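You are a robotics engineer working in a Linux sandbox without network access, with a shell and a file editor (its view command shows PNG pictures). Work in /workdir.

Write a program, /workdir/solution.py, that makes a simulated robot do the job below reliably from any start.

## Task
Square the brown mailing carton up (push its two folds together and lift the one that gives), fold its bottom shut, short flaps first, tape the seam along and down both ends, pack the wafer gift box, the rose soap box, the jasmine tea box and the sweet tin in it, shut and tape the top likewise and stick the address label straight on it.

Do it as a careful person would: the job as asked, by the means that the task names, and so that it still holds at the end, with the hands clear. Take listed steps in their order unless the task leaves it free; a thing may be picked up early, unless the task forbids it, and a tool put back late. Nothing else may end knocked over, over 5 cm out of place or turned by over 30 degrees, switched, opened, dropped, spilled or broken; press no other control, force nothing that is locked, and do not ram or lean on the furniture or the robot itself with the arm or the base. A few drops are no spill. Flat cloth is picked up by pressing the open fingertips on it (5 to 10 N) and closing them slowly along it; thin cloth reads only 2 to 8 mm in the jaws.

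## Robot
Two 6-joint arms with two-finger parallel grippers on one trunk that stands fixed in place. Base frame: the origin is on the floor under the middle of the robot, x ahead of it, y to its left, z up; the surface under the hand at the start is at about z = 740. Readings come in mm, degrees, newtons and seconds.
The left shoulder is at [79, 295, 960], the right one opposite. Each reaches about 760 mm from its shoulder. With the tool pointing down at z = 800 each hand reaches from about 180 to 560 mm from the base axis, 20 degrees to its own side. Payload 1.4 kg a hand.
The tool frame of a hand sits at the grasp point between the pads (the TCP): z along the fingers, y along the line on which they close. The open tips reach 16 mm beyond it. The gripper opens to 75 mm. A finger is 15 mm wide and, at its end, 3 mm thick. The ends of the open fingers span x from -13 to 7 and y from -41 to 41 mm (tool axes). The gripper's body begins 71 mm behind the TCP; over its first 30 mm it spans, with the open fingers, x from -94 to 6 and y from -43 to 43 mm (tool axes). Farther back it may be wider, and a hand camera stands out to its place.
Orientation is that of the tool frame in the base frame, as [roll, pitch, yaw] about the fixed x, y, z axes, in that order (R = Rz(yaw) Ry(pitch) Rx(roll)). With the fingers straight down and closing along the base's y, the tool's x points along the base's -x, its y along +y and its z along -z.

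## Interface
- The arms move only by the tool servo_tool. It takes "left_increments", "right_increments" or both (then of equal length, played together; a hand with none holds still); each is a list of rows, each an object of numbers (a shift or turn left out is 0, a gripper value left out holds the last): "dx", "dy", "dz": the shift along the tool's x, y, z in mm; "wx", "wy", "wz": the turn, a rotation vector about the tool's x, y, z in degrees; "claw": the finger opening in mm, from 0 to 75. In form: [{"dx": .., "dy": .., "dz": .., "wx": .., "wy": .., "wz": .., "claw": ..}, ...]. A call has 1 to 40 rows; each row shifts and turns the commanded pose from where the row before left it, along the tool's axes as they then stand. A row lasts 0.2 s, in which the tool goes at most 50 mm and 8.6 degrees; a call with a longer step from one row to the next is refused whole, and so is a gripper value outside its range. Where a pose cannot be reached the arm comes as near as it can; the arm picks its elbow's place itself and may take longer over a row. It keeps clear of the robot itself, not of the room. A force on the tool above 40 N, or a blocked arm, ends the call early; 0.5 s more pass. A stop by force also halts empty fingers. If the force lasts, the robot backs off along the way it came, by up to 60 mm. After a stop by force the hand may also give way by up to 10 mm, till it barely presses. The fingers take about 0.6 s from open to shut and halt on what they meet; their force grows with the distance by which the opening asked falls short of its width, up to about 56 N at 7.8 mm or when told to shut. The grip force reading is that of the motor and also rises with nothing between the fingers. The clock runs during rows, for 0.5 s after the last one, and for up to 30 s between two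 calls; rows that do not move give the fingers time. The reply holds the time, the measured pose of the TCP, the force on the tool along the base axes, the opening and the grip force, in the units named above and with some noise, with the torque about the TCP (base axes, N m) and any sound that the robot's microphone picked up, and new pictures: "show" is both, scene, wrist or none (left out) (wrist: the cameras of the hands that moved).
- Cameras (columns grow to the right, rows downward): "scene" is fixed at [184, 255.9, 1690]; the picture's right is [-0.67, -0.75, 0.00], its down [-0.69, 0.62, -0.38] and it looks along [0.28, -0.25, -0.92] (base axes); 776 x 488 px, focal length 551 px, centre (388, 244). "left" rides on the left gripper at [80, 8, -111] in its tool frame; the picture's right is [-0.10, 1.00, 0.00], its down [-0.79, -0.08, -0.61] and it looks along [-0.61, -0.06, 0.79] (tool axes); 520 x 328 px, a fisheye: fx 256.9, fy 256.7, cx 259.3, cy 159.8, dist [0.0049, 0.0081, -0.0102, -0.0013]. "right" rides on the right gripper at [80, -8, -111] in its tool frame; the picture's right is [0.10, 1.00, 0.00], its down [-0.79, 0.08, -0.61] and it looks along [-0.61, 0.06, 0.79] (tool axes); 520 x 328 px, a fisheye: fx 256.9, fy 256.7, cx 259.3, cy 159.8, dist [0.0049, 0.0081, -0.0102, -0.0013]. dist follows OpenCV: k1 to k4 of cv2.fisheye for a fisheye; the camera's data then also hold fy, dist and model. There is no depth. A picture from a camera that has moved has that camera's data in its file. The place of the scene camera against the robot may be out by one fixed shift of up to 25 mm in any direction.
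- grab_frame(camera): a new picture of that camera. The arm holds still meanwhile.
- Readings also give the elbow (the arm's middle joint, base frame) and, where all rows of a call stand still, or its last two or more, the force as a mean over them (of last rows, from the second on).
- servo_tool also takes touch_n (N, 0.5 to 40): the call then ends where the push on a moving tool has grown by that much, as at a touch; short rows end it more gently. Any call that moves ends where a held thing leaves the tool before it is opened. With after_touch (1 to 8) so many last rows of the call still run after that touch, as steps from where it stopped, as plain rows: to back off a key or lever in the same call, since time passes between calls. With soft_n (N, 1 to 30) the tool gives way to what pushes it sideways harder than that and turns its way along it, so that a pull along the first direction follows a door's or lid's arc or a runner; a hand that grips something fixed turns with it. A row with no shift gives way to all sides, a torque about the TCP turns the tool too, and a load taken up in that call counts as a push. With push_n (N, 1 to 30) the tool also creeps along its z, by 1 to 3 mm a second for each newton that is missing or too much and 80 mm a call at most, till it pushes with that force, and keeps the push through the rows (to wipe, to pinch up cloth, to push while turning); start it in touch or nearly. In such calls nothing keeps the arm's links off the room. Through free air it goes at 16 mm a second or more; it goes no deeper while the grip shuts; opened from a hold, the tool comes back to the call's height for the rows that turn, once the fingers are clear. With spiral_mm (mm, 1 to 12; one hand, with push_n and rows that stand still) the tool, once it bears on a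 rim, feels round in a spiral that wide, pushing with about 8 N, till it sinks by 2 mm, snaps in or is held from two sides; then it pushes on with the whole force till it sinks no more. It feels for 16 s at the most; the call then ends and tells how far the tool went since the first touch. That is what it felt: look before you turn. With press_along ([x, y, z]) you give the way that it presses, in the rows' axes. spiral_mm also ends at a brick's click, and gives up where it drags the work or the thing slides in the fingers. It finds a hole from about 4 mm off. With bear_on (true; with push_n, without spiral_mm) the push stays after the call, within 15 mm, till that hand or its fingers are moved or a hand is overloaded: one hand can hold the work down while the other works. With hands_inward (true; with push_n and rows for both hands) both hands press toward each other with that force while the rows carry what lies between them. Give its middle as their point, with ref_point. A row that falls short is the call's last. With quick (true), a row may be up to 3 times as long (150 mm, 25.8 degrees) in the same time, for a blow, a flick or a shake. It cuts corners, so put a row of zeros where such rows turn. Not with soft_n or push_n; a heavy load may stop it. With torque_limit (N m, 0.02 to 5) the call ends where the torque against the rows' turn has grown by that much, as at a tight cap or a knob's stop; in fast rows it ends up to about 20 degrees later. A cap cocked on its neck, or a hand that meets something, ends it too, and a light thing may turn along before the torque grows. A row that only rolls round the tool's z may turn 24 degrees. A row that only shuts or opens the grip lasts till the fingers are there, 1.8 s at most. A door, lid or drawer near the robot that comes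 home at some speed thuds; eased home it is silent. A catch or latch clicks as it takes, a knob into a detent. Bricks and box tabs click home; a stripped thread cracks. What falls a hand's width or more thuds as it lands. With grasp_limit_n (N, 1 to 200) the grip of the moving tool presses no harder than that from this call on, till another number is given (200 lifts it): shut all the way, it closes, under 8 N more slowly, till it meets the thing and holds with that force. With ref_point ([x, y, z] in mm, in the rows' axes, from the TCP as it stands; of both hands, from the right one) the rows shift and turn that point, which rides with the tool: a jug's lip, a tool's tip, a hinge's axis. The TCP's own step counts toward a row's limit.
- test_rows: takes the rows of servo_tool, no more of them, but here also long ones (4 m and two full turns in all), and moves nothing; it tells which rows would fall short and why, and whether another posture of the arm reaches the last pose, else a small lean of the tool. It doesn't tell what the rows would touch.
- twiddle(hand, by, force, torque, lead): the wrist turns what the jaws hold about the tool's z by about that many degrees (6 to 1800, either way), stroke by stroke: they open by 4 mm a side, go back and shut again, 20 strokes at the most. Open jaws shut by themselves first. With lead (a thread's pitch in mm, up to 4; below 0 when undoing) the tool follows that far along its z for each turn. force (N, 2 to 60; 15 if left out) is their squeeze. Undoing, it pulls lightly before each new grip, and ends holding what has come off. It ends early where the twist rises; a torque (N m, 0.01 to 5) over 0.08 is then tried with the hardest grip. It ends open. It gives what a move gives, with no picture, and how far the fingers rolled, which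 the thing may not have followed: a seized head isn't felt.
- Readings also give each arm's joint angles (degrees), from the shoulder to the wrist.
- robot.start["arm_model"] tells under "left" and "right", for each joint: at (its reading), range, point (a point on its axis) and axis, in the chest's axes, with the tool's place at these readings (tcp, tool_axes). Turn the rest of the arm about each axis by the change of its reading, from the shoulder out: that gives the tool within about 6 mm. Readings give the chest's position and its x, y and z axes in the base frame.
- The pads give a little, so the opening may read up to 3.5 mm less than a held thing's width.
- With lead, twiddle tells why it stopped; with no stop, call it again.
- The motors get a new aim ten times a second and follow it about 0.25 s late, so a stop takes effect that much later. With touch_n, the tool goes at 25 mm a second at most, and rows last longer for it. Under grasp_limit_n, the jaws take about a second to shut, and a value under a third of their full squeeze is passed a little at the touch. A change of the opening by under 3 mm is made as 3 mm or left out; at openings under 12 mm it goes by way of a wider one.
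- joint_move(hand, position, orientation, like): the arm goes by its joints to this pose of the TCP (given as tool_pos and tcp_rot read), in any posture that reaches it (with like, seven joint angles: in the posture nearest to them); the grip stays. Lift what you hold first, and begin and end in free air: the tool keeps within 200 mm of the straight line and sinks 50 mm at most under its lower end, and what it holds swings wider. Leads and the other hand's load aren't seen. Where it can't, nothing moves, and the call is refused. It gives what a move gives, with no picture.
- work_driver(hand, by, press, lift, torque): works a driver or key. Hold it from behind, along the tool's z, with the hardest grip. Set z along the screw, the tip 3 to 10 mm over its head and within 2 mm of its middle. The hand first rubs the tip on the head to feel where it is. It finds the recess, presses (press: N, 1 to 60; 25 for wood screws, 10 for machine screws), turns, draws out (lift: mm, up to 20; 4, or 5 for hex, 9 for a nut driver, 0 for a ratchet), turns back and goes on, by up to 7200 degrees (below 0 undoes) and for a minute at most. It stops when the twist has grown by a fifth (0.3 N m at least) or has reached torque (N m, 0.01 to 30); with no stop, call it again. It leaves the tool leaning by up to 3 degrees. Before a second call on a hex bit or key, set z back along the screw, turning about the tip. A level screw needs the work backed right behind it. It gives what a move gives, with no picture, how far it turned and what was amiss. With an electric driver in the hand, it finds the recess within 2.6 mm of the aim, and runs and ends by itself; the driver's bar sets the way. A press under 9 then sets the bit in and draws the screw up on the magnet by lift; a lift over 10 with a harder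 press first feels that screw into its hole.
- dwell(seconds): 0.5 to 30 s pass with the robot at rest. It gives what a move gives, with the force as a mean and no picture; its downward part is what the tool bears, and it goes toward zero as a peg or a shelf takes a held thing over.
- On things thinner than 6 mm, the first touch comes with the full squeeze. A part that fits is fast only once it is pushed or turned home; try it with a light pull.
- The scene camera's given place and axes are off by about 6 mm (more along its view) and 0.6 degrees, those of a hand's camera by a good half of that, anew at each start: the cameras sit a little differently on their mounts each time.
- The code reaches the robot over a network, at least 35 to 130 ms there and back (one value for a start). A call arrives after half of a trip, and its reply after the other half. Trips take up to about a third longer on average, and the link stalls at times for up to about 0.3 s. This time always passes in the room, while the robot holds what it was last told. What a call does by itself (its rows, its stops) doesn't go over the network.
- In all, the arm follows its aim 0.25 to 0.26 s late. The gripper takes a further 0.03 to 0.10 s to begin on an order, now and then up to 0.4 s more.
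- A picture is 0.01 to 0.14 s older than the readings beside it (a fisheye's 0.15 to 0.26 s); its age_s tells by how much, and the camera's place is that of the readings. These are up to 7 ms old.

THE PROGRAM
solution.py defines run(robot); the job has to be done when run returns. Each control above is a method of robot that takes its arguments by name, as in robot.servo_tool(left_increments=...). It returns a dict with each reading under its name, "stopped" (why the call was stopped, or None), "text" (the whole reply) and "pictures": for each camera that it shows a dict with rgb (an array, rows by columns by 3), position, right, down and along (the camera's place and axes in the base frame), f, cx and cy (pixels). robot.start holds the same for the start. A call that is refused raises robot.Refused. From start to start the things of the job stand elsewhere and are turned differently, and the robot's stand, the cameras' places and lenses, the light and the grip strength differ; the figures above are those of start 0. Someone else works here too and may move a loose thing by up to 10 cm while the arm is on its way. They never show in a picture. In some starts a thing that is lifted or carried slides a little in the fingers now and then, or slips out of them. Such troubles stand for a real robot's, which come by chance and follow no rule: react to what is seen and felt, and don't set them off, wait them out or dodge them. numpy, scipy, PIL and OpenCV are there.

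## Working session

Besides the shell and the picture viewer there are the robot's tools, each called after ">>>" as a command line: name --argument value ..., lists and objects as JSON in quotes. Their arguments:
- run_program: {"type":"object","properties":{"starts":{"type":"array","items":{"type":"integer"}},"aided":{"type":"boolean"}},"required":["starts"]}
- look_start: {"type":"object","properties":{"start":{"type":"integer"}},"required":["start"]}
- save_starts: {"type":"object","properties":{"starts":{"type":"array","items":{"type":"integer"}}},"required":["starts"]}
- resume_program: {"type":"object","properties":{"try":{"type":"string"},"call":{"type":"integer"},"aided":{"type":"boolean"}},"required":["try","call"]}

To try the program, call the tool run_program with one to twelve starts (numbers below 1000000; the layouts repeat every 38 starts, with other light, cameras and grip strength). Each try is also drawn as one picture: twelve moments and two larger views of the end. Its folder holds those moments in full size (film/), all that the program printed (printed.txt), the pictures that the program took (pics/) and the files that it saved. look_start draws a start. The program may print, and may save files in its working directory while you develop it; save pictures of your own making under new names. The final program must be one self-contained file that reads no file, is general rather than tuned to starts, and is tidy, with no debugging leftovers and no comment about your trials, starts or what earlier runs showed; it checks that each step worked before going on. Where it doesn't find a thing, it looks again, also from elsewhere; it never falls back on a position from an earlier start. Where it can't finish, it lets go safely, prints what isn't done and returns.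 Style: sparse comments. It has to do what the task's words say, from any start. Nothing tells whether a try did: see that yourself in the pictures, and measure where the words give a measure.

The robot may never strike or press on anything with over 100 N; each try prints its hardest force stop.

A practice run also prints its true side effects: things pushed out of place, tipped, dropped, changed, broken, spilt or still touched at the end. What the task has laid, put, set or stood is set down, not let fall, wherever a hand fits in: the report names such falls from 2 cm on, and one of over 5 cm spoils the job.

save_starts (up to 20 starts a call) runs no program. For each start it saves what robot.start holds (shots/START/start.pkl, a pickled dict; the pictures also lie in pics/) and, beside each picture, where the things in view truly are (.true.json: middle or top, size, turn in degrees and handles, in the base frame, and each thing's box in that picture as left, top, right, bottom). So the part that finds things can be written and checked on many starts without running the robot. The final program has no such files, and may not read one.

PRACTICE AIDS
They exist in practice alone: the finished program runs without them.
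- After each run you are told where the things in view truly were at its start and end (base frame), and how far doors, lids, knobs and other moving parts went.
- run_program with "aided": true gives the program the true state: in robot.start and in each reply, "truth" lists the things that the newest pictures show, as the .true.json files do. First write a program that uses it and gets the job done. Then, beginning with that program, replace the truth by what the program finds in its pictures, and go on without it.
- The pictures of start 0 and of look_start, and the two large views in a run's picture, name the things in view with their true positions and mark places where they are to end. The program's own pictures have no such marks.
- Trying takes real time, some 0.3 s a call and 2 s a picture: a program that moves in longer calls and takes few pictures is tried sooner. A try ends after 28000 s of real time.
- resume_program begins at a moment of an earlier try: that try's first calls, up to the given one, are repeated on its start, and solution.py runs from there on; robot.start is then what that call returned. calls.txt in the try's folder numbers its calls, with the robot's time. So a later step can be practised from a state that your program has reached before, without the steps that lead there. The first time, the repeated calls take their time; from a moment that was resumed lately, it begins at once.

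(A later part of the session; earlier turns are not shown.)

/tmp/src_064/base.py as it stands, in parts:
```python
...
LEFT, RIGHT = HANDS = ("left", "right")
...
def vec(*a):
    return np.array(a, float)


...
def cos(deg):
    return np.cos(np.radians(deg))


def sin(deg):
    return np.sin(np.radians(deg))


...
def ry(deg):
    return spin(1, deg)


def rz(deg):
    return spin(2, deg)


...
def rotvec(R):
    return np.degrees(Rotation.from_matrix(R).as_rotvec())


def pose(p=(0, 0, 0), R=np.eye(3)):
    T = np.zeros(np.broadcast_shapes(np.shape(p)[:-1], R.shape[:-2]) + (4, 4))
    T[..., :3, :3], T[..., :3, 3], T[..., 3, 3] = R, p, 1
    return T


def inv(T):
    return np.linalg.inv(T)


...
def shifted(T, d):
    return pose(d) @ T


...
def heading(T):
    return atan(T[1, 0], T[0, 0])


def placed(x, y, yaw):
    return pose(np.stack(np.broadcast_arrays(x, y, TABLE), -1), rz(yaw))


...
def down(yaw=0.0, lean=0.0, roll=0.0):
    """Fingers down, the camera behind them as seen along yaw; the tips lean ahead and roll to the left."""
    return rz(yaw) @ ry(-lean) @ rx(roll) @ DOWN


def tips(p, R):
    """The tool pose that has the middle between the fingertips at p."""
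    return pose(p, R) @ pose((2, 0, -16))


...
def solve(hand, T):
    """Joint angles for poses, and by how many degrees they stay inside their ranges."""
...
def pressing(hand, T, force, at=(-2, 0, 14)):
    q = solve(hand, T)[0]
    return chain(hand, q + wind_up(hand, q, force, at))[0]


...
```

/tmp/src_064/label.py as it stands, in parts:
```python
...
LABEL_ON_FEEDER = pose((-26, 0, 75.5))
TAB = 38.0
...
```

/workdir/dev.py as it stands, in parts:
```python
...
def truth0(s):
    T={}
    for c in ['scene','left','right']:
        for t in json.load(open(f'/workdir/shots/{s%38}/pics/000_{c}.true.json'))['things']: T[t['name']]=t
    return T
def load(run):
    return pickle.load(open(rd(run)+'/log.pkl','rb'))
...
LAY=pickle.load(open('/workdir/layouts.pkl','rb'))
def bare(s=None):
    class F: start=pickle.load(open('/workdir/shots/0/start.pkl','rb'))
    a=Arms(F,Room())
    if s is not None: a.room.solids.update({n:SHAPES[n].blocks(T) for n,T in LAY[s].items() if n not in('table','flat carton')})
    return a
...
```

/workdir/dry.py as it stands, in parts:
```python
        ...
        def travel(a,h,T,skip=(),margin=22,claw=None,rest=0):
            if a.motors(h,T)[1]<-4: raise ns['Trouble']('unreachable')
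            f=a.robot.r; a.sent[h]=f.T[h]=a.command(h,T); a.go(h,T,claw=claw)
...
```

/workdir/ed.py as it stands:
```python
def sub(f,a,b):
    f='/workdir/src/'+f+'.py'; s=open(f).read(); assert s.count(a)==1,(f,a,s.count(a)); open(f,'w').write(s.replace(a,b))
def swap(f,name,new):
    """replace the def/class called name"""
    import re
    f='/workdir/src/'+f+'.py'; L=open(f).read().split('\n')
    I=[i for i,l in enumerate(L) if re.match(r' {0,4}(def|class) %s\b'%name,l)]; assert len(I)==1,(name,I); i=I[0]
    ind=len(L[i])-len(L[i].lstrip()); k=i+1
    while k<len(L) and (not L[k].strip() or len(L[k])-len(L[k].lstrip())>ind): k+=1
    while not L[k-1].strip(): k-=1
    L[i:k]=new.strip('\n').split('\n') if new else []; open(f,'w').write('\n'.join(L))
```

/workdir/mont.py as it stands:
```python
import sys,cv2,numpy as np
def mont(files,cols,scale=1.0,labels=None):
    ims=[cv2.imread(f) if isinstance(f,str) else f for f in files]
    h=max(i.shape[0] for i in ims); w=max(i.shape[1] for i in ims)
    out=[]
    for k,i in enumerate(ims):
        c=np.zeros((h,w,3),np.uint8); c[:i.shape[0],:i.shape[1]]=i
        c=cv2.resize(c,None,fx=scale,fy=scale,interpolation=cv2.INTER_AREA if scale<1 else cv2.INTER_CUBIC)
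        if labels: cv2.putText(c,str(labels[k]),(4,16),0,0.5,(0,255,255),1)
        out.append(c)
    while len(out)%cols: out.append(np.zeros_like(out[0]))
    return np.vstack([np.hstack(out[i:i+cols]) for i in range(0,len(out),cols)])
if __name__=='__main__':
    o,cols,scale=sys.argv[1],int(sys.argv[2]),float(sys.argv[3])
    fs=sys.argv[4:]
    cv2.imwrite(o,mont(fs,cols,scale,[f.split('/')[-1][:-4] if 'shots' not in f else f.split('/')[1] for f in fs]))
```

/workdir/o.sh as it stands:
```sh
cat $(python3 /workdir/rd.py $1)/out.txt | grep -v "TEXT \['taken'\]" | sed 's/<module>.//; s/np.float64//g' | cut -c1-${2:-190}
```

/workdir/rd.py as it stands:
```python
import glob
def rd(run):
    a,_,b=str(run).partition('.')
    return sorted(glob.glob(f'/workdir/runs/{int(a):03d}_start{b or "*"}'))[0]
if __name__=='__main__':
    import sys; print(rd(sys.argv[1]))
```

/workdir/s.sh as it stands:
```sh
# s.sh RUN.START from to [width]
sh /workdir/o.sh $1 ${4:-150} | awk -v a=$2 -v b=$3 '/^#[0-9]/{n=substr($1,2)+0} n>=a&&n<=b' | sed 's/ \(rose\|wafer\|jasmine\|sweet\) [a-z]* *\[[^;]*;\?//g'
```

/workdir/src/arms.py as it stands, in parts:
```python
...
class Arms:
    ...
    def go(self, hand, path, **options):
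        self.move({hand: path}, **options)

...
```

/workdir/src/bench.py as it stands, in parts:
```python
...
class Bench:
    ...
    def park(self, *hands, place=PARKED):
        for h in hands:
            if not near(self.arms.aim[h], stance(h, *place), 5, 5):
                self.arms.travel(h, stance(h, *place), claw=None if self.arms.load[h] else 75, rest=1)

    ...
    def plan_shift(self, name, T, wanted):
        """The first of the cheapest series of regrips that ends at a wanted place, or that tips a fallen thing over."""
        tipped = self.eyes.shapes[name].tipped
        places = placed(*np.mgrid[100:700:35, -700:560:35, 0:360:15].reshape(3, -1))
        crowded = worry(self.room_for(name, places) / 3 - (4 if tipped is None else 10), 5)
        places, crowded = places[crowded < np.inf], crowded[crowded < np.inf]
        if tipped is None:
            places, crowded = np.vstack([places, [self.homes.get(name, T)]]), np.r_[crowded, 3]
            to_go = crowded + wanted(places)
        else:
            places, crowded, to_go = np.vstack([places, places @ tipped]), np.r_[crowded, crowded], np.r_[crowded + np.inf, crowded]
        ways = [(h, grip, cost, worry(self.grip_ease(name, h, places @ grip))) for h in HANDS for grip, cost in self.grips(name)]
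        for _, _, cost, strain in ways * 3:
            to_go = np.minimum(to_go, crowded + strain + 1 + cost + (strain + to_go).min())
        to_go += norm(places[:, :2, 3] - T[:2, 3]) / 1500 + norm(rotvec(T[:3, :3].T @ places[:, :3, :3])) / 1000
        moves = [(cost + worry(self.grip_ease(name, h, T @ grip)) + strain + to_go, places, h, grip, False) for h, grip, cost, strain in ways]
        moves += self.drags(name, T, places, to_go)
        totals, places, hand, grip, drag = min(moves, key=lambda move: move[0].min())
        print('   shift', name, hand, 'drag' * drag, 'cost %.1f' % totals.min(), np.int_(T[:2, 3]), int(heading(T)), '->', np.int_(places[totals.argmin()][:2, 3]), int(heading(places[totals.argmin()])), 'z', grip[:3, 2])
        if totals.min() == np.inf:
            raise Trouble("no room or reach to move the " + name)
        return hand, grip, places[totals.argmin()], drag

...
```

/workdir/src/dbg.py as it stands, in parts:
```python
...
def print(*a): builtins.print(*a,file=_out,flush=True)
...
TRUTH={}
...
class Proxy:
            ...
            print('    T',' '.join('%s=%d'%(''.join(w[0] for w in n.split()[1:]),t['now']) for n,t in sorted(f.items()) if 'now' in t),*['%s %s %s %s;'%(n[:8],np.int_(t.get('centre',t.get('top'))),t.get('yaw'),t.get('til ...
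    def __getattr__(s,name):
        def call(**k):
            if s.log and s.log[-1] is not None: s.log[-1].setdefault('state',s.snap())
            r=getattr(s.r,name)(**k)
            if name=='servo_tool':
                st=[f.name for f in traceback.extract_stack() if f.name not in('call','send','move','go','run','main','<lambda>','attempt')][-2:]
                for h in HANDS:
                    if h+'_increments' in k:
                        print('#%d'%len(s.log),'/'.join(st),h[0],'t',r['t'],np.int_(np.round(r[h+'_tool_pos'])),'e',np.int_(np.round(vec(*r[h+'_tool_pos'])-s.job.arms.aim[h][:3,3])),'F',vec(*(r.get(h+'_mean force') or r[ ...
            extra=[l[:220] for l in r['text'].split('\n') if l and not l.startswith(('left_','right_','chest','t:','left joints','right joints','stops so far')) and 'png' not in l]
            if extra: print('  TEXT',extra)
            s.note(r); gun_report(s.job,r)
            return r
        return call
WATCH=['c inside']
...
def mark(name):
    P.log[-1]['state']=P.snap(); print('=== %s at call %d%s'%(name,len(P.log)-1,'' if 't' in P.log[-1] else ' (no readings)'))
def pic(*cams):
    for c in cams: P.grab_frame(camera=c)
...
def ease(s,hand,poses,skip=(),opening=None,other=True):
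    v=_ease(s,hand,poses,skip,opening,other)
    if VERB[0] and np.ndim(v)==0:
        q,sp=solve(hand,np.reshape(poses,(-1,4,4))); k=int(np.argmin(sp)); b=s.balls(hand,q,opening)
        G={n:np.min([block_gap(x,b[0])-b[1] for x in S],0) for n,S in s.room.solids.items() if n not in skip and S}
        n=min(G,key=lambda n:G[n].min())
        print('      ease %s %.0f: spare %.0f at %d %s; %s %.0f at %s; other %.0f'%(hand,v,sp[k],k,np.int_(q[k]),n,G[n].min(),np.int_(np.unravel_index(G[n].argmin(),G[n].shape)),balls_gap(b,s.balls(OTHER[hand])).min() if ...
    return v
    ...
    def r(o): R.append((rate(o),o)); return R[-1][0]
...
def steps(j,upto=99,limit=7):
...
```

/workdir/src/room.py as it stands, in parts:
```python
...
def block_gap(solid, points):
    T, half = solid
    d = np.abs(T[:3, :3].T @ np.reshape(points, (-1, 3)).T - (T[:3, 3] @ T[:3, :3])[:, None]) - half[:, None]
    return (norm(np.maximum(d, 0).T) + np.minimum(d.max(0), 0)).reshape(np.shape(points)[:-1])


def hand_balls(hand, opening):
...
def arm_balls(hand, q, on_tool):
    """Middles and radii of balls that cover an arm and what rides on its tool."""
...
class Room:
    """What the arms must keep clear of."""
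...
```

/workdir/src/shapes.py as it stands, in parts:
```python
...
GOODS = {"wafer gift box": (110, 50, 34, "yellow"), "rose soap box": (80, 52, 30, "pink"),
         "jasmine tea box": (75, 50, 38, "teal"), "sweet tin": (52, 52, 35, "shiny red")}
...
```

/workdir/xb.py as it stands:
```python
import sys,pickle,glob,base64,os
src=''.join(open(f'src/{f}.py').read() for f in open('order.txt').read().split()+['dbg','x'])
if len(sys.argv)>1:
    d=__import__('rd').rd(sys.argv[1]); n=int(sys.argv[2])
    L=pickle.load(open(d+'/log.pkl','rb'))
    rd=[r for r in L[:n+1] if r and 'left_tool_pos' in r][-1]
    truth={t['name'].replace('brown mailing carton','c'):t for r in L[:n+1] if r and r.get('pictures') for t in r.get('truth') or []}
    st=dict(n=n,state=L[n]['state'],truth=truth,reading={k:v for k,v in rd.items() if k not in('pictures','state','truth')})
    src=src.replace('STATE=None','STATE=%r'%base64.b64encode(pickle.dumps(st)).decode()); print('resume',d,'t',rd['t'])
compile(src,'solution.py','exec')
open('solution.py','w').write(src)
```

```bash
cd /workdir && export OMP_NUM_THREADS=1 && cat > /tmp/e.py <<'E'
from ed import *
sub('bench','places = placed(*np.mgrid[100:700:35, -700:560:35, 0:360:15].reshape(3, -1))','places = placed(*np.mgrid[100:700:35, -700:560:35, 0:360:15].reshape(3, -1)) @ pose(R=rz(heading(T)))')
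E
python3 - < /tmp/e.py
cat > /tmp/l2.py <<'E'
from dev import *
def lg(tilt,slant,cam,bend=None,opening=0):
    bend = tilt if bend is None else bend
    edge = vec(-TAB / 2 - TAB * cos(bend), 0, TAB * sin(bend))
    return pose(edge, ry(tilt - 90)) @ tips((opening / 2, 0, -19), down(90*cam, slant))
def way(L,tilt,slant,cam):
    wide = min(1.1 * tilt, 75)
    under = lg(tilt, slant,cam, 0, wide)
    return L @ np.array([shifted(under, (-25, 0, 50)), shifted(under, (-22, 0, 2)), under, shifted(lg(tilt, slant,cam), (15, 0, 90))])
SL=(-30,-15,0,15,30,45,60,75)
for s in (2,3,13,14,16,22,24,31,34,36,37):
    a=bare(s); L=LAY[s]['feeder']@LABEL_ON_FEEDER
    print('layout',s,np.int_(L[:2,3]),int(heading(L)))
    for h,cam in ((LEFT,1),(LEFT,-1),(RIGHT,1),(RIGHT,-1)):
        rows=[[int(max(a.ease(h,way(L,t,sl,cam),('feeder',*GOODS),min(1.1*t,75),other=False),-9)) for sl in SL] for t in (45,55,65)]
        if np.max(rows)>-3: print('  ',h[0],'%2d'%cam,' | '.join(' '.join('%2d'%v for v in r) for r in rows))
E
python3 - < /tmp/l2.py
```

```text
layout 2 [279 267] 3
   r  1 -9 -9 -9 -8 -9 -9 -9 -8 | -9 -9 -9 -9 -9 -7 -4 -4 | -9 -9 -9 -9 -6 -3 -1  0
layout 3 [289 137] -29
   l  1  8 -3 -8 -6 -9 -9 -9 -9 | 13  5  1 -2 -9 -9 -9 -9 | 15  9  4  0 -6 -9 -9 -9
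   l -1 -9 -9 -9 -8 -6 -9 -9 -9 | -9 -9 -9 -4  0 -9 -9 -9 | -9 -9 -7  0  4 -5 -9 -9
   r  1 -9 -9 -9 -6 -8 -9 -9 -9 | -9 -9 -9 -2 -5 -9 -9 -9 | -9 -9 -9  0 -3 -9 -8 -7
layout 13 [302 248] 11
   l  1 -9 -9 -9 -9 -9 -9 -9 -9 | -4 -6 -6 -9 -9 -9 -9 -9 |  0 -4 -2 -9 -9 -9 -9 -9
   l -1  2 -4 -6 -6 -9 -9 -9 -9 |  7  3  0  0 -5 -6 -9 -9 | 10  7  4  2  2  2 -8 -9
   r  1 -9 -9 -9 -8 -5 -3 -4 -7 | -9 -9 -9 -3  0  1  1  1 | -9 -9 -9 -9  5  7  7  5
layout 14 [292 356] 18
   l  1 -9 -9 -9 -8 -9 -9 -9 -9 | -9 -9 -9 -3 -9 -9 -9 -9 | -3 -2 -7  0 -9 -9 -9 -9
   l -1  2 -4 -7 -9 -7 -9 -9 -9 |  6  1 -1 -4 -9 -9 -9 -9 |  9  5  1 -1 -2 -9 -9 -9
   r  1 -9 -9 -9 -9 -5 -3 -4 -7 | -9 -9 -9 -9 -9  1  0  1 | -9 -9 -9 -9 -9 -3  6  5
layout 16 [284 262] -2
   l  1 -9 -7 -9 -9 -9 -9 -9 -9 | -6 -8 -9 -9 -9 -9 -9 -9 | -2 -4 -6 -6 -9 -9 -9 -9
   r  1 -9 -9 -9 -9 -9 -9 -9 -9 | -9 -9 -9 -9 -8 -7 -5 -4 | -9 -9 -9 -9 -5 -3  0  0
layout 22 [278 290] 7
   r  1 -9 -9 -9 -9 -9 -9 -7 -8 | -9 -9 -9 -9 -8 -6 -3 -4 | -9 -9 -9 -9 -5 -2 -1  0
layout 24 [283 281] 2
   r  1 -9 -9 -9 -9 -9 -9 -8 -8 | -9 -9 -9 -9 -7 -6 -3 -4 | -9 -9 -9 -9 -4 -2  0  0
layout 31 [304 347] 3
   l  1 -4 -8 -9 -9 -9 -9 -9 -9 |  1  0 -9 -3 -1 -9 -9 -9 |  5  4  3  2  5 -9 -9 -9
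   l -1 -2 -7 -9 -6 -9 -9 -9 -9 |  4  0 -3 -3 -9 -9 -9 -9 |  7  5  3  3 -9 -9 -9 -9
   r  1 -9 -9 -9 -9 -9 -3 -4 -7 | -9 -9 -9 -9 -9  1  0 -1 | -9 -9 -9 -9 -9 -2  6  4
layout 34 [277 274] 23
   l -1  0 -8 -9 -9 -9 -9 -9 -9 |  2 -2 -7 -9 -7 -9 -9 -9 |  5  0 -4 -7 -9 -9 -9 -9
   r  1 -9 -9 -9 -9 -8 -4 -4 -7 | -9 -9 -9 -7 -5 -1  0 -1 | -9 -9 -9 -9 -2  1  4  4
layout 36 [322 211] 5
   l  1 -9 -9 -7 -9 -9 -9 -9 -9 | -1 -3 -2 -9 -9 -9 -9 -9 |  7  6  1 -9 -9 -9 -9 -9
   l -1  8  2  0 -4 -9 -9 -4 -9 | 14 10  5  4 -2 -4  3 -9 | 17 14 13 12  6  5  7 -9
   r  1 -9 -9 -9 -4 -2 -2 -2 -5 | -9 -9 -9  3  4  5  5  4 | -9 -9 -9 -1 11 12 13  5
layout 37 [242 278] 8
```

```bash
cd /workdir && export OMP_NUM_THREADS=1 && python3 - <<'E'
from dev import *
print({k:v for k,v in truth0(2).items() if 'feed' in k or 'label' in k})
import glob
for d in sorted(glob.glob('runs/05[1-9]*')+glob.glob('runs/06*')):
    try: L=pickle.load(open(d+'/log.pkl','rb'))
    except Exception as e: continue
    P=[(*t['centre'][:2],t['yaw']) for r in L if r and r.get('pictures') for t in r.get('truth') or [] if 'feeder' in t['name'] and 'centre' in t]
    if P and np.ptp(P,axis=0).max()>1.5: print(d,P[0],P[-1],np.ptp(P,axis=0))
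E
ls runs | tail -30 | tr '\n' ' '; df -h /workdir | tail -1
```

```text
{'address label': {'name': 'address label', 'centre': [279.0, 268.0, 815.0], 'size': [76.0, 114.0, 0.0], 'yaw': -87.0, 'tilt': 0, 'foot_top_z': [814.0, 816.0], 'box': [460, 42, 532, 138]}, 'label feeder': {'name': 'label feeder', 'centre': [305.0, 269.0, 777.0], 'size': [120.0, 118.0, 75.0], 'yaw': -87.0, 'tilt': 0, 'foot_top_z': [740.0, 815.0], 'box': [424, 49, 528, 149]}}
060_start13 061_start0 061_start1 061_start18 061_start27 061_start35 061_start6 062_start0 062_start18 062_start27 062_start29 062_start6 062_start9 063_start10 063_start11 063_start13 063_start2 063_start27 063_start4 063_start8 063_start9 064_start14 064_start15 064_start16 064_start2 064_start27 064_start4 064_start7 064_start8 065_start7 /dev/vda        252G   10G   72G  13% /
```

```bash
cd /workdir && python3 - <<'E'
import cv2,numpy as np
a=[cv2.imread(f'shots/{s}/pics/000_{c}.png') for s in (37,2) for c in ('scene','left')]
a=[cv2.resize(i,(520,328)) for i in a]
cv2.imwrite('v/a.png',np.vstack([np.hstack(a[:2]),np.hstack(a[2:])]))
E
```

```text
(no output)
```

View /workdir/v/a.png

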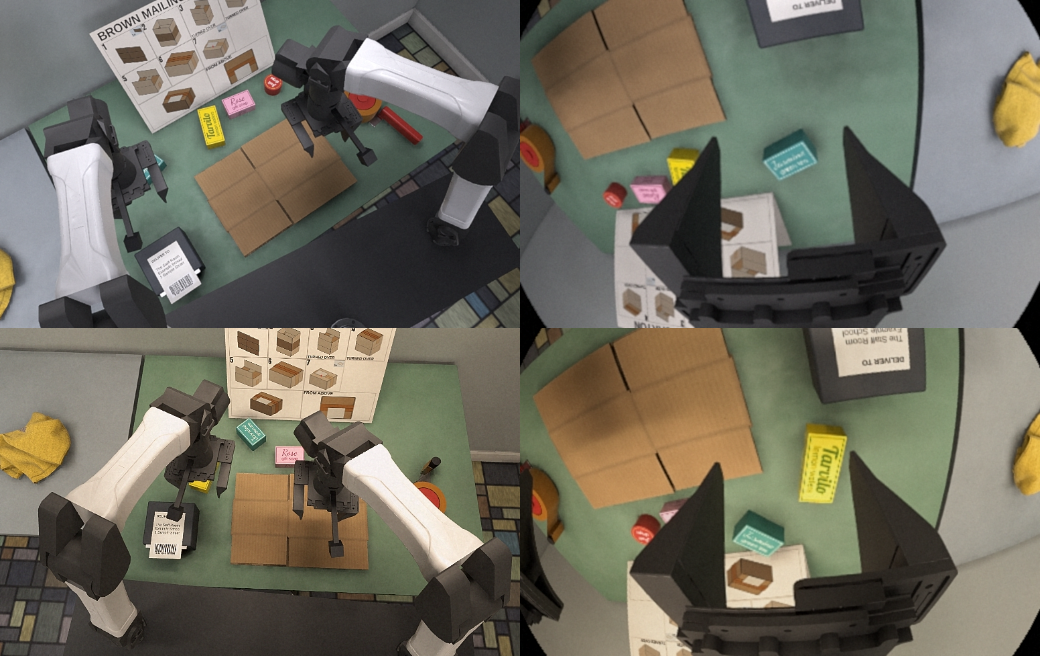

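```bash
cd /workdir && export OMP_NUM_THREADS=1 && python3 - <<'E'
from dev import *
for k,v in truth0(2).items():
    if 'flap' not in k and 'wall' not in k: print({a:b for a,b in v.items() if a!='box'})
E
cat > src/x.py <<'E'
def main(j):
    WATCH.append('label feeder'); steps(j,1)
    a=j.arms; F=j.eyes.places['feeder']
    def P(y,z=45): return F@tips((0,y,z),down(0,8,22))
    a.travel(LEFT,P(-85,120),claw=0); a.go(LEFT,P(-80),speed=100); a.go(LEFT,P(-64),speed=50,rest=1); pic('scene')
    mark('at feeder')
    for n in (3,6,9,13):
        a.go(LEFT,pressing(LEFT,P(-62),n*F[:3,1]),speed=30,rest=2); pic('scene')
        if abs(TRUTH['label feeder']['centre'][1]-F[1,3])>12: break
    a.go(LEFT,[P(-80),P(-85,120)],speed=80); j.park(LEFT)
E
python3 xb.py
```

```text
{'name': 'brown mailing carton', 'centre': [361.0, 17.0, 742.0], 'size': [210.0, 101.0, 4.0], 'yaw': -87.0, 'tilt': 0, 'foot_top_z': [740.0, 743.0]}
{'name': 'wafer gift box', 'centre': [474.0, 210.0, 757.0], 'size': [110.0, 50.0, 34.0], 'yaw': -13.0, 'tilt': 0, 'foot_top_z': [740.0, 774.0]}
{'name': 'brown mailing carton inside', 'top': [317.0, 15.0, 818.0], 'size': [198.0, 138.0], 'yaw': -87.0}
{'name': 'rose soap box', 'centre': [538.0, -20.0, 755.0], 'size': [80.0, 52.0, 30.0], 'yaw': -85.0, 'tilt': 0, 'foot_top_z': [740.0, 770.0]}
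{'name': 'jasmine tea box', 'centre': [597.0, 94.0, 759.0], 'size': [75.0, 50.0, 38.0], 'yaw': 45.0, 'tilt': 0, 'foot_top_z': [740.0, 778.0]}
{'name': 'sweet tin', 'centre': [561.0, -122.0, 757.0], 'size': [52.0, 52.0, 35.0], 'yaw': -114.0, 'tilt': 0, 'foot_top_z': [740.0, 775.0]}
{'name': 'address label', 'centre': [279.0, 268.0, 815.0], 'size': [76.0, 114.0, 0.0], 'yaw': -87.0, 'tilt': 0, 'foot_top_z': [814.0, 816.0]}
{'name': 'label feeder', 'centre': [305.0, 269.0, 777.0], 'size': [120.0, 118.0, 75.0], 'yaw': -87.0, 'tilt': 0, 'foot_top_z': [740.0, 815.0]}
```

>>> run_program --starts '[37]' --aided true

```text
start 37: the program ran to its end; ended at 49 s after 19 calls; force stops 0; side effects: none; picture: runs/066_start37/film.png
truly, at the start (base frame, mm): brown mailing carton middle [347.0, 36.0, 742.0], turned -82.0 degrees; wafer gift box middle [563.0, 56.0, 757.0], turned -9.0 degrees; brown mailing carton inside top [303.0, 30.0, 818.0], turned -82.0 degrees; rose soap box middle [596.0, -41.0, 755.0], turned -91.0 degrees; jasmine tea box middle [523.0, 253.0, 759.0], turned 118.0 degrees; sweet tin middle [610.0, -156.0, 757.0], turned 28.0 degrees; address label middle [242.0, 279.0, 815.0], turned -82.0 degrees; label feeder middle [268.0, 282.0, 777.0], turned -82.0 degrees; brown mailing carton back bottom flap middle [280.0, -125.0, 751.0], turned to 0.0 degrees (shut 90.0, open 0.0); brown mailing carton back wall middle [368.0, -113.0, 751.0], turned to 178.0 degrees (shut 90.0, open 0.0); brown mailing carton back top flap middle [456.0, -100.0, 751.0], turned to 0.0 degrees (shut 90.0, open 0.0); brown mailing carton front bottom flap middle [259.0, 24.0, 742.0], turned to 0.0 degrees (shut 90.0, open 0.0); brown mailing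 carton left bottom flap middle [259.0, 54.0, 748.0], turned to 0.0 degrees (shut 90.0, open 0.0); brown mailing carton left wall middle [343.0, 66.0, 748.0], turned to 2.0 degrees (shut 90.0, open 0.0); brown mailing carton left top flap middle [427.0, 78.0, 748.0], turned to 0.0 degrees (shut 90.0, open 0.0); brown mailing carton front top flap middle [435.0, 48.0, 742.0], turned to 0.0 degrees (shut 90.0, open 0.0)
truly, at the end (base frame, mm): brown mailing carton middle [347.0, 36.0, 742.0], turned -82.0 degrees; wafer gift box middle [563.0, 56.0, 757.0], turned -9.0 degrees; brown mailing carton inside top [303.0, 30.0, 818.0], turned -82.0 degrees; rose soap box middle [596.0, -41.0, 755.0], turned -91.0 degrees; jasmine tea box middle [523.0, 253.0, 759.0], turned 118.0 degrees; sweet tin middle [610.0, -156.0, 757.0], turned 28.0 degrees; address label middle [242.0, 279.0, 815.0], turned -82.0 degrees; label feeder middle [268.0, 282.0, 777.0], turned -82.0 degrees; red tape gun middle [418.0, -369.0, 769.0], turned 18.0 degrees; brown mailing carton right bottom flap middle [288.0, -154.0, 744.0], turned to -0.0 degrees (shut 90.0, open 0.0); brown mailing carton right wall middle [372.0, -143.0, 744.0], turned to 2.0 degrees (shut 90.0, open 0.0); brown mailing carton back bottom flap middle [280.0, -125.0, 751.0], turned to 0.0 degrees (shut 90.0, open 0.0); brown mailing carton back wall middle [368.0, -113.0, 751.0], turned to 178.0 degrees (shut 90.0, open 0.0); yellow t-shirt middle [433.0, 729.0, 762.0], its own corners (two of the hem, then the upper outer ends) [[386.0, 700.0, 743.0], [436.0, 736.0, 742.0], [474.0, 673.0, 741.0], [373.0, 837.0, 741.0]], the middle of its top edge [473.0, 771.0, 742.0], 22% lying open; brown mailing carton left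 wall middle [343.0, 66.0, 748.0], turned to 2.0 degrees (shut 90.0, open 0.0); brown mailing carton back top flap middle [456.0, -100.0, 751.0], turned to 0.0 degrees (shut 90.0, open 0.0)
truly, parts that move: brown mailing carton back bottom flap turns from 90 (shut) to 0 (open) degrees: 0 at the start, 0 to 0 on the way, 0 at the end; brown mailing carton back wall turns from 90 (shut) to 0 (open) degrees: 178 at the start, 178 to 178 on the way, 178 at the end; brown mailing carton back top flap turns from 90 (shut) to 0 (open) degrees: 0 at the start, 0 to 0 on the way, 0 at the end; brown mailing carton front bottom flap turns from 90 (shut) to 0 (open) degrees: 0 at the start, 0 to 0 on the way, 0 at the end; brown mailing carton left bottom flap turns from 90 (shut) to 0 (open) degrees: 0 at the start, 0 to 0 on the way, 0 at the end; brown mailing carton left wall turns from 90 (shut) to 0 (open) degrees: 2 at the start, 2 to 2 on the way, 2 at the end; brown mailing carton left top flap turns from 90 (shut) to 0 (open) degrees: 0 at the start, 0 to 0 on the way, 0 at the end; brown mailing carton front top flap turns from 90 (shut) to 0 (open) degrees: 0 at the start, 0 to 0 on the way, 0 at the end
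```

```bash
cd /workdir && sh s.sh 66.37 5 30 260 | sed 's/T .*label fe/label fe/' | cut -c1-150
```

```text
#6 travel l t 34.4 [279 192 874] e [-2 -4  0] F [-0.1 -0.9  1.6] op 0.0
#7 _run_code/l t 35.8 [275 198 801] e [-5 -4  2] F [-2.8  0.6  0.4] op 0.0
#8 _run_code/l t 37.0 [271 214 799] e [-6 -3 -1] F [ 0.4 -0.9 -1. ] op 0.0
    label fe [268 282 777] -82.0 0;
=== at feeder at call 9 (no readings)
#10 _run_code/l t 38.8 [270 216 800] e [  2 -18  -3] F [-0.3 -3.9 -0.2] op 0.0
    label fe [268 282 777] -82.0 0;
#12 _run_code/l t 40.5 [270 217 800] e [ 10 -32  -7] F [ 0.5 -6.4 -0.4] op 0.0
    label fe [268 282 777] -82.0 0;
#14 _run_code/l t 42.2 [270 217 800] e [ 18 -45 -12] F [ 0.6 -8.4 -1.1] op 0.0
    label fe [268 282 777] -82.0 0;
#16 _run_code/l t 44.0 [270 218 800] e [ 28 -62 -21] F [  1.4 -12.8   0.1] op 0.0
    label fe [268 282 777] -82.0 0;
#18 _run_code/l t 46.9 [278 196 874] e [-2 -1  0] F [-0.9  1.6  0.1] op 0.0
#19 park/travel l t 49.3 [282 415 982] e [-8 -5 -3] F [-1.  -0.6 -0.3] op 74.7
=== end at call 19
```

```bash
cd /workdir && export OMP_NUM_THREADS=1 && cat > src/x.py <<'E'
def main(j):
    a=j.arms; R=[]
    def lg(tilt,slant,cam,opening): return pose((-57,0,0), ry(tilt - 90)) @ tips((opening / 2, 0, -19), down(90*cam, slant))
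    j.park(*HANDS)
    for h in HANDS:
        for tilt,slant,cam,yaw in product((55,70,88),(-50,-25,0,25,50,70),(1,-1),(5,)):
            T=lambda x,z=0: placed(x+57,270,yaw)@pose((0,0,75.5+z))@lg(tilt,slant,cam,60)
            xs=np.arange(270,150,-3.2)
            W=np.array([T(270,30)]+[T(x) for x in xs])
            if solve(h,W[:20])[1].min()<0: continue
            try: a.travel(h,W[0],claw=60)
            except Trouble as t: print('TR',t); continue
            W[0]=a.sent[h]; st=inv(W[:-1])@W[1:]
            rows=[dict(zip(("dx","dy","dz","wx","wy","wz"),v)) for v in np.hstack([st[:,:3,3],rotvec(st[:,:3,:3])]).tolist()]
            r=P.r.test_rows(**{h+'_increments':rows}); R.append((h,tilt,slant,cam,W,r['text']))
        j.park(h)
    pickle.dump(R,open('probe.pkl','wb'))
E
python3 xb.py; sed -i 's/^    def __getattr__(s,name):$/    def __getattr__(s,name):/' src/dbg.py
```

```text
(no output)
```

>>> run_program --starts '[12]' --aided true

```text
start 12: the program ran to its end; ended at 121 s after 58 calls; force stops 0; side effects: none; picture: runs/067_start12/film.png
truly, at the start (base frame, mm): brown mailing carton middle [493.0, -142.0, 742.0], turned -112.0 degrees; wafer gift box middle [704.0, 218.0, 757.0], turned -153.0 degrees; brown mailing carton inside top [451.0, -125.0, 818.0], turned -112.0 degrees; rose soap box middle [712.0, -156.0, 755.0], turned -164.0 degrees; jasmine tea box middle [675.0, 2.0, 759.0], turned -38.0 degrees; sweet tin middle [678.0, -277.0, 757.0], turned 11.0 degrees; address label middle [495.0, 143.0, 815.0], turned -118.0 degrees; brown mailing carton back bottom flap middle [353.0, -247.0, 751.0], turned to 0.0 degrees (shut 90.0, open 0.0); brown mailing carton right bottom flap middle [346.0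, -276.0, 744.0], turned to -0.0 degrees (shut 90.0, open 0.0); brown mailing carton back wall middle [436.0, -281.0, 751.0], turned to 178.0 degrees (shut 90.0, open 0.0); brown mailing carton front bottom flap middle [410.0, -108.0, 742.0], turned to 0.0 degrees (shut 90.0, open 0.0); brown mailing carton left bottom flap middle [425.0, -82.0, 748.0], turned to 0.0 degrees (shut 90.0, open 0.0); brown mailing carton back top flap middle [518.0, -315.0, 751.0], turned to 0.0 degrees (shut 90.0, open 0.0); brown mailing carton left wall middle [504.0, -114.0, 748.0], turned to 2.0 degrees (shut 90.0, open 0.0); brown mailing carton front top flap middle [575.0, -176.0, 742.0], turned to 0.0 degrees (shut 90.0, open 0.0); brown mailing carton left top flap middle [583.0, -147.0, 748.0], turned to 0.0 degrees (shut 90.0, open 0.0)
truly, at the end (base frame, mm): brown mailing carton middle [493.0, -142.0, 742.0], turned -112.0 degrees; wafer gift box middle [704.0, 218.0, 757.0], turned -153.0 degrees; brown mailing carton inside top [451.0, -125.0, 818.0], turned -112.0 degrees; rose soap box middle [712.0, -156.0, 755.0], turned -164.0 degrees; jasmine tea box middle [675.0, 2.0, 759.0], turned -38.0 degrees; sweet tin middle [678.0, -277.0, 757.0], turned 11.0 degrees; address label middle [495.0, 143.0, 815.0], turned -118.0 degrees; brown mailing carton right bottom flap middle [346.0, -276.0, 744.0], turned to -0.0 degrees (shut 90.0, open 0.0); brown mailing carton right wall middle [424.0, -309.0, 744.0], turned to 2.0 degrees (shut 90.0, open 0.0); brown mailing carton back bottom flap middle [353.0, -247.0, 751.0], turned to 0.0 degrees (shut 90.0, open 0.0); brown mailing carton back wall middle [436.0, -281.0, 751.0], turned to 178.0 degrees (shut 90.0, open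 0.0); brown mailing carton back top flap middle [518.0, -315.0, 751.0], turned to 0.0 degrees (shut 90.0, open 0.0); red tape gun middle [521.0, -511.0, 769.0], turned -13.0 degrees; brown mailing carton front bottom flap middle [410.0, -108.0, 742.0], turned to 0.0 degrees (shut 90.0, open 0.0); label feeder middle [518.0, 131.0, 777.0], turned -118.0 degrees; brown mailing carton left bottom flap middle [425.0, -82.0, 748.0], turned to 0.0 degrees (shut 90.0, open 0.0)
truly, parts that move: brown mailing carton back bottom flap turns from 90 (shut) to 0 (open) degrees: 0 at the start, 0 to 0 on the way, 0 at the end; brown mailing carton right bottom flap turns from 90 (shut) to 0 (open) degrees: -0 at the start, -0 to -0 on the way, -0 at the end; brown mailing carton back wall turns from 90 (shut) to 0 (open) degrees: 178 at the start, 178 to 178 on the way, 178 at the end; brown mailing carton front bottom flap turns from 90 (shut) to 0 (open) degrees: 0 at the start, 0 to 0 on the way, 0 at the end; brown mailing carton left bottom flap turns from 90 (shut) to 0 (open) degrees: 0 at the start, 0 to 0 on the way, 0 at the end; brown mailing carton back top flap turns from 90 (shut) to 0 (open) degrees: 0 at the start, 0 to 0 on the way, 0 at the end; brown mailing carton left wall turns from 90 (shut) to 0 (open) degrees: 2 at the start, 2 to 2 on the way, 2 at the end; brown mailing carton front top flap turns from 90 (shut) to 0 (open) degrees: 0 at the start, 0 to 0 on the way, 0 at the end
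```

```bash
cd /workdir && export OMP_NUM_THREADS=1 && python3 - <<'E'
from dev import *
R=pickle.load(open('runs/067_start12/probe.pkl','rb'))
print(len(R)); print(R[0][-1][:700]); print(R[5][-1][:700])
E
```

```text
27
left hand would fall short: row 20, 21, 22, 24, 26, 27, 28, 29, 31, 32, 33, 34, 35, 36, 37 (row 20: the arm would meet the robot's body; short by 3.0 mm and 0.0 degrees; no clear posture reaches the last pose from here)
left hand would fall short: row 22, 24, 26, 27, 28, 29, 31, 32, 33, 34, 35, 36, 37 (row 22: the arm would meet the robot's body; short by 3.0 mm and 0.0 degrees; no clear posture reaches the last pose from here)
```

```bash
cd /workdir && export OMP_NUM_THREADS=1 && python3 - <<'E'
from dev import *
import re
R=pickle.load(open('runs/067_start12/probe.pkl','rb')); room=Room()
for h,tilt,slant,cam,W,t in R:
    m=re.search(r'\(row (\d+): ([^;]*);',t); k=int(m.group(1)) if m else len(W)-1
    b=arm_balls(h,solve(h,W[k])[0],hand_balls(h,60))
    G=[block_gap(x,b[0])-b[1] for x in room.solids['robot']]; i=int(np.argmin([g.min() for g in G])); n=G[i].argmin()
    print(h[0],tilt,slant,cam,'edge x',int(270-3.2*(k-1)),m.group(2)[-22:] if m else 'ok','spare',int(solve(h,W[k])[1]),'| solid',i,'gap',int(G[i].min()),'ball',n,np.int_(b[0][n]))
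E
```

```text
l 55 -50 1 edge x 209  meet the robot's body spare 22 | solid 0 gap -3 ball 8 [191 347 845]
l 55 -50 -1 edge x 196  meet the robot's body spare 31 | solid 0 gap -5 ball 17 [181 204 828]
l 55 -25 1 edge x 215  meet the robot's body spare 1 | solid 0 gap -10 ball 8 [182 317 870]
l 55 -25 -1 edge x 209  meet the robot's body spare 22 | solid 0 gap -7 ball 19 [185 207 870]
l 55 0 -1 edge x 215  meet the robot's body spare 2 | solid 0 gap -10 ball 21 [167 177 865]
l 70 -50 1 edge x 202  meet the robot's body spare 26 | solid 0 gap -5 ball 6 [181 322 833]
l 70 -50 -1 edge x 190  meet the robot's body spare 31 | solid 0 gap -7 ball 17 [179 204 833]
l 70 -25 1 edge x 206  meet the robot's body spare 9 | solid 0 gap -13 ball 10 [170 376 837]
l 70 -25 -1 edge x 196  meet the robot's body spare 26 | solid 0 gap -10 ball 17 [176 227 853]
l 70 0 1 edge x 209  meet the robot's body spare 5 | solid 0 gap -9 ball 7 [178 335 865]
l 70 0 -1 edge x 202  meet the robot's body spare 10 | solid 0 gap -9 ball 17 [177 256 862]
l 70 25 -1 edge x 202  meet the robot's body spare 4 | solid 0 gap -11 ball 17 [175 287 858]
l 88 -50 1 edge x 190  meet the robot's body spare 30 | solid 0 gap -20 ball 10 [163 386 791]
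l 88 -50 -1 edge x 183  meet the robot's body spare 29 | solid 0 gap -7 ball 17 [179 205 837]
l 88 -25 1 edge x 196  meet the robot's body spare 19 | solid 0 gap -15 ball 10 [168 377 844]
l 88 -25 -1 edge x 183  meet the robot's body spare 32 | solid 0 gap -10 ball 17 [176 228 858]
l 88 0 1 edge x 190  meet the robot's body spare 16 | solid 0 gap -8 ball 7 [175 337 870]
l 88 0 -1 edge x 183  meet the robot's body spare 19 | solid 0 gap -10 ball 17 [173 258 868]
l 88 25 -1 edge x 190  meet the robot's body spare 15 | solid 0 gap -9 ball 17 [177 288 863]
r 55 25 1 edge x 222  meet the robot's body spare 30 | solid 0 gap -3 ball 7 [169 295 876]
r 55 50 1 edge x 215  meet the robot's body spare 64 | solid 0 gap 1 ball 7 [163 250 881]
r 55 70 1 edge x 215  meet the robot's body spare 33 | solid 0 gap -6 ball 7 [172 216 873]
r 70 25 1 edge x 196  meet the robot's body spare 19 | solid 0 gap -13 ball 6 [173 237 858]
r 70 50 1 edge x 196  meet the robot's body spare 71 | solid 0 gap -5 ball 6 [181 212 842]
r 70 70 1 edge x 196  meet the robot's body spare 38 | solid 0 gap 0 ball 5 [182 228 847]
r 88 50 1 edge x 183  meet the robot's body spare 67 | solid 0 gap -8 ball 6 [178 213 847]
r 88 70 1 edge x 180  meet the robot's body spare 41 | solid 0 gap -10 ball 6 [176 198 826]
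```

```bash
cd /workdir && export OMP_NUM_THREADS=1 && cat > /tmp/l3.py <<'E'
from dev import *
def lg(tilt,slant,cam,bend=None,opening=0):
    bend = tilt if bend is None else bend
    edge = vec(-TAB / 2 - TAB * cos(bend), 0, TAB * sin(bend))
    return pose(edge, ry(tilt - 90)) @ tips((opening / 2, 0, -19), down(90*cam, slant))
def way(L,tilt,slant,cam):
    wide = min(1.1 * tilt, 75)
    under = lg(tilt, slant,cam, 0, wide)
    up=vec(-cos(tilt),0,sin(tilt))
    return L @ np.array([shifted(under, (-25, 0, 60)), shifted(under, (-5,0,0)+20*up), shifted(under,(-5,0,0)), shifted(lg(tilt, slant,cam), (15, 0, 90))])
SL=(-50,-40,-30,-15,0,15,30)
for s in (2,13,14,16,22,24,31,34,36,37):
    a=bare(s); L=LAY[s]['feeder']@LABEL_ON_FEEDER
    for h,cam in ((LEFT,1),(LEFT,-1)):
        rows=[[int(max(a.ease(h,way(L,t,sl,cam),('feeder',*GOODS),min(1.1*t,75),other=False),-9)) for sl in SL] for t in (45,55,65)]
        print('%2d'%s,'%2d'%cam,' | '.join(' '.join('%2d'%v for v in r) for r in rows))
a=bare()
Y=range(-180,180,15); print('       ',' '.join('%4d'%y for y in Y))
for cam,sl in ((1,-30),(1,0),(1,30),(-1,-50),(-1,-40),(-1,-30),(-1,-15),(-1,0)):
    def lay(y): return [placed(410,-50,y)@pose((0,0,107))@pose((50 * (1 - cos(q)), 0, 2 * TAB * sin(q) + z)) @ lg(45, sl,cam) for q, z in ((52, 45), (52, 5), (35, 0), (18, 0), (0, -2))]
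    print('%2d %4d'%(cam,sl),' '.join('%4d'%max(a.ease(LEFT,lay(y),(),0,other=False),-9) for y in Y))
E
python3 - < /tmp/l3.py; python3 - <<'E'
import cv2
a=cv2.imread('/workdir/shots/37/pics/000_scene.png')[0:210,120:430]
cv2.imwrite('/workdir/v/a.png',cv2.resize(a,None,fx=2.4,fy=2.4,interpolation=cv2.INTER_CUBIC))
E
```

```text
 2  1 -7 -9 -9 -9 -9 -9 -9 | -2 -4 -6 -9 -5 -9 -9 |  0 -1 -2 -1 -1 -1 -9
 2 -1 -3 -8 -8 -9 -9 -9 -9 |  0 -2 -4 -7 -5 -4 -7 |  3  1  0  0  0  0 -2
13  1 -7 -5 -9 -9 -9 -9 -9 |  0  1 -1 -7 -5 -9 -9 |  7  3  4  1  1 -9 -9
13 -1  3  9  4  0 -3 -5 -9 |  3 13 10  6  4  1 -4 |  2 11 14 12 10  8  4
14  1 -5 -9 -8 -9 -9 -8 -9 | -1 -4 -3 -9 -9 -4 -9 |  1  0  0 -1 -2  0 -9
14 -1 14  9  4  0 -7 -9 -7 | 16 13  9  4  1 -1 -9 | 16 16 13  9  7  4 -1
16  1 -1 -6 -7 -7 -9 -9 -9 |  2  0 -2 -8 -5 -4 -9 |  5  3  1  1  1  1 -9
16 -1 -6 -9 -7 -9 -6 -9 -9 |  0 -2 -4 -7 -5 -4 -4 |  3  1  0  0  1  1  0
22  1 -9 -9 -9 -8 -9 -9 -9 | -5 -6 -8 -9 -8 -6 -9 | -1 -3 -4 -5 -4 -1 -9
22 -1  0 -6 -7 -9 -9 -9 -9 |  2  0 -3 -5 -5 -4 -7 |  5  2  0  0  0  0 -2
24  1 -5 -9 -8 -6 -9 -9 -9 |  0 -2 -4 -9 -5 -4 -9 |  2  1  0  0  0  0 -9
24 -1 -3 -7 -7 -9 -6 -9 -8 |  2  0 -3 -6 -5 -4 -6 |  4  2  1  0  1  0  0
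31  1  8  3 -2 -2 -9 -9 -8 | 10  7  5  3 -9  0  0 | 13 11  9  9  4  9 10
31 -1  5  3  0 -6 -9 -6 -9 | 13 10  7  2  0 -3 -9 | 15 13 11 10  9  8 -9
34  1 -9 -9 -9 -9 -9 -9 -9 | -9 -9 -9 -8 -9 -9 -9 | -9 -9 -9 -9 -9 -9 -9
34 -1  0  6  1 -4 -9 -9 -9 |  0  8  5  0 -3 -4 -7 |  0  7  9  5  2  0 -3
36  1  3 -2 -8 -9 -7 -9 -9 | 12  5  0  0 -2 -9 -9 | 16 13 10  9  1 -9 -9
36 -1  3 13  9  5  1 -1 -9 |  2 14 17 14 10  6  0 |  0 11 20 19 18 15  9
37  1 -9 -9 -9 -9 -9 -9 -9 | -9 -9 -9 -9 -9 -9 -9 | -9 -9 -9 -9 -9 -9 -9
37 -1 -9 -9 -9 -9 -9 -7 -9 | -9 -9 -9 -9 -9 -9 -9 | -9 -9 -9 -9 -9 -9 -9
        -180 -165 -150 -135 -120 -105  -90  -75  -60  -45  -30  -15    0   15   30   45   60   75   90  105  120  135  150  165
 1  -30   -9   -9   -9   -9   -9   -9   -9    5   21   24   25   10   -4   -9   -9   -9   -9   -9   -9   -9   -9   -9   -9   -9
 1    0   -9   -9   -9   -9   -9   14   22   25   27   27   15   -2   -9   -9   -9   -9   -9   -9   -9   -9   -9   -9   -9   -9
 1   30   -9   -9    0   20   23   26   27   28   28   17   -5   -9   -9   -9   -9   -9   -9   -9   -9   -9   -9   -9   -9   -9
-1  -50   -9   -9   -9   -9   -9   -9    0   13   17   19   -8   -9   -9   -9   -9   -9   -9   -9   -9   -9   -9   -9   -9   -9
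-1  -40   -9   -9   -9   -9   -9   -9   -1   12   24   22   17   -9   -9   -9   -9   -9   -9   -9   -9   -9   -9   -9   -9   -9
-1  -30   -9   -9   -9   -9   -9   -9   -4   10   25   24   21    5   -9   -9   -9   -9   -9   -9   -9   -9   -9   -9   -9   -9
-1  -15   -9   -9   -9   -9   -9   -9   -9    5   20   26   25   21    8   -9   -9   -9   -9   -9   -9   -9   -9   -9   -9   -9
-1    0   -9   -9   -9   -9   -9   -9   -9   -2   15   27   27   25   22   14   -9   -9   -9   -9   -9   -9   -9   -9   -9   -9
```

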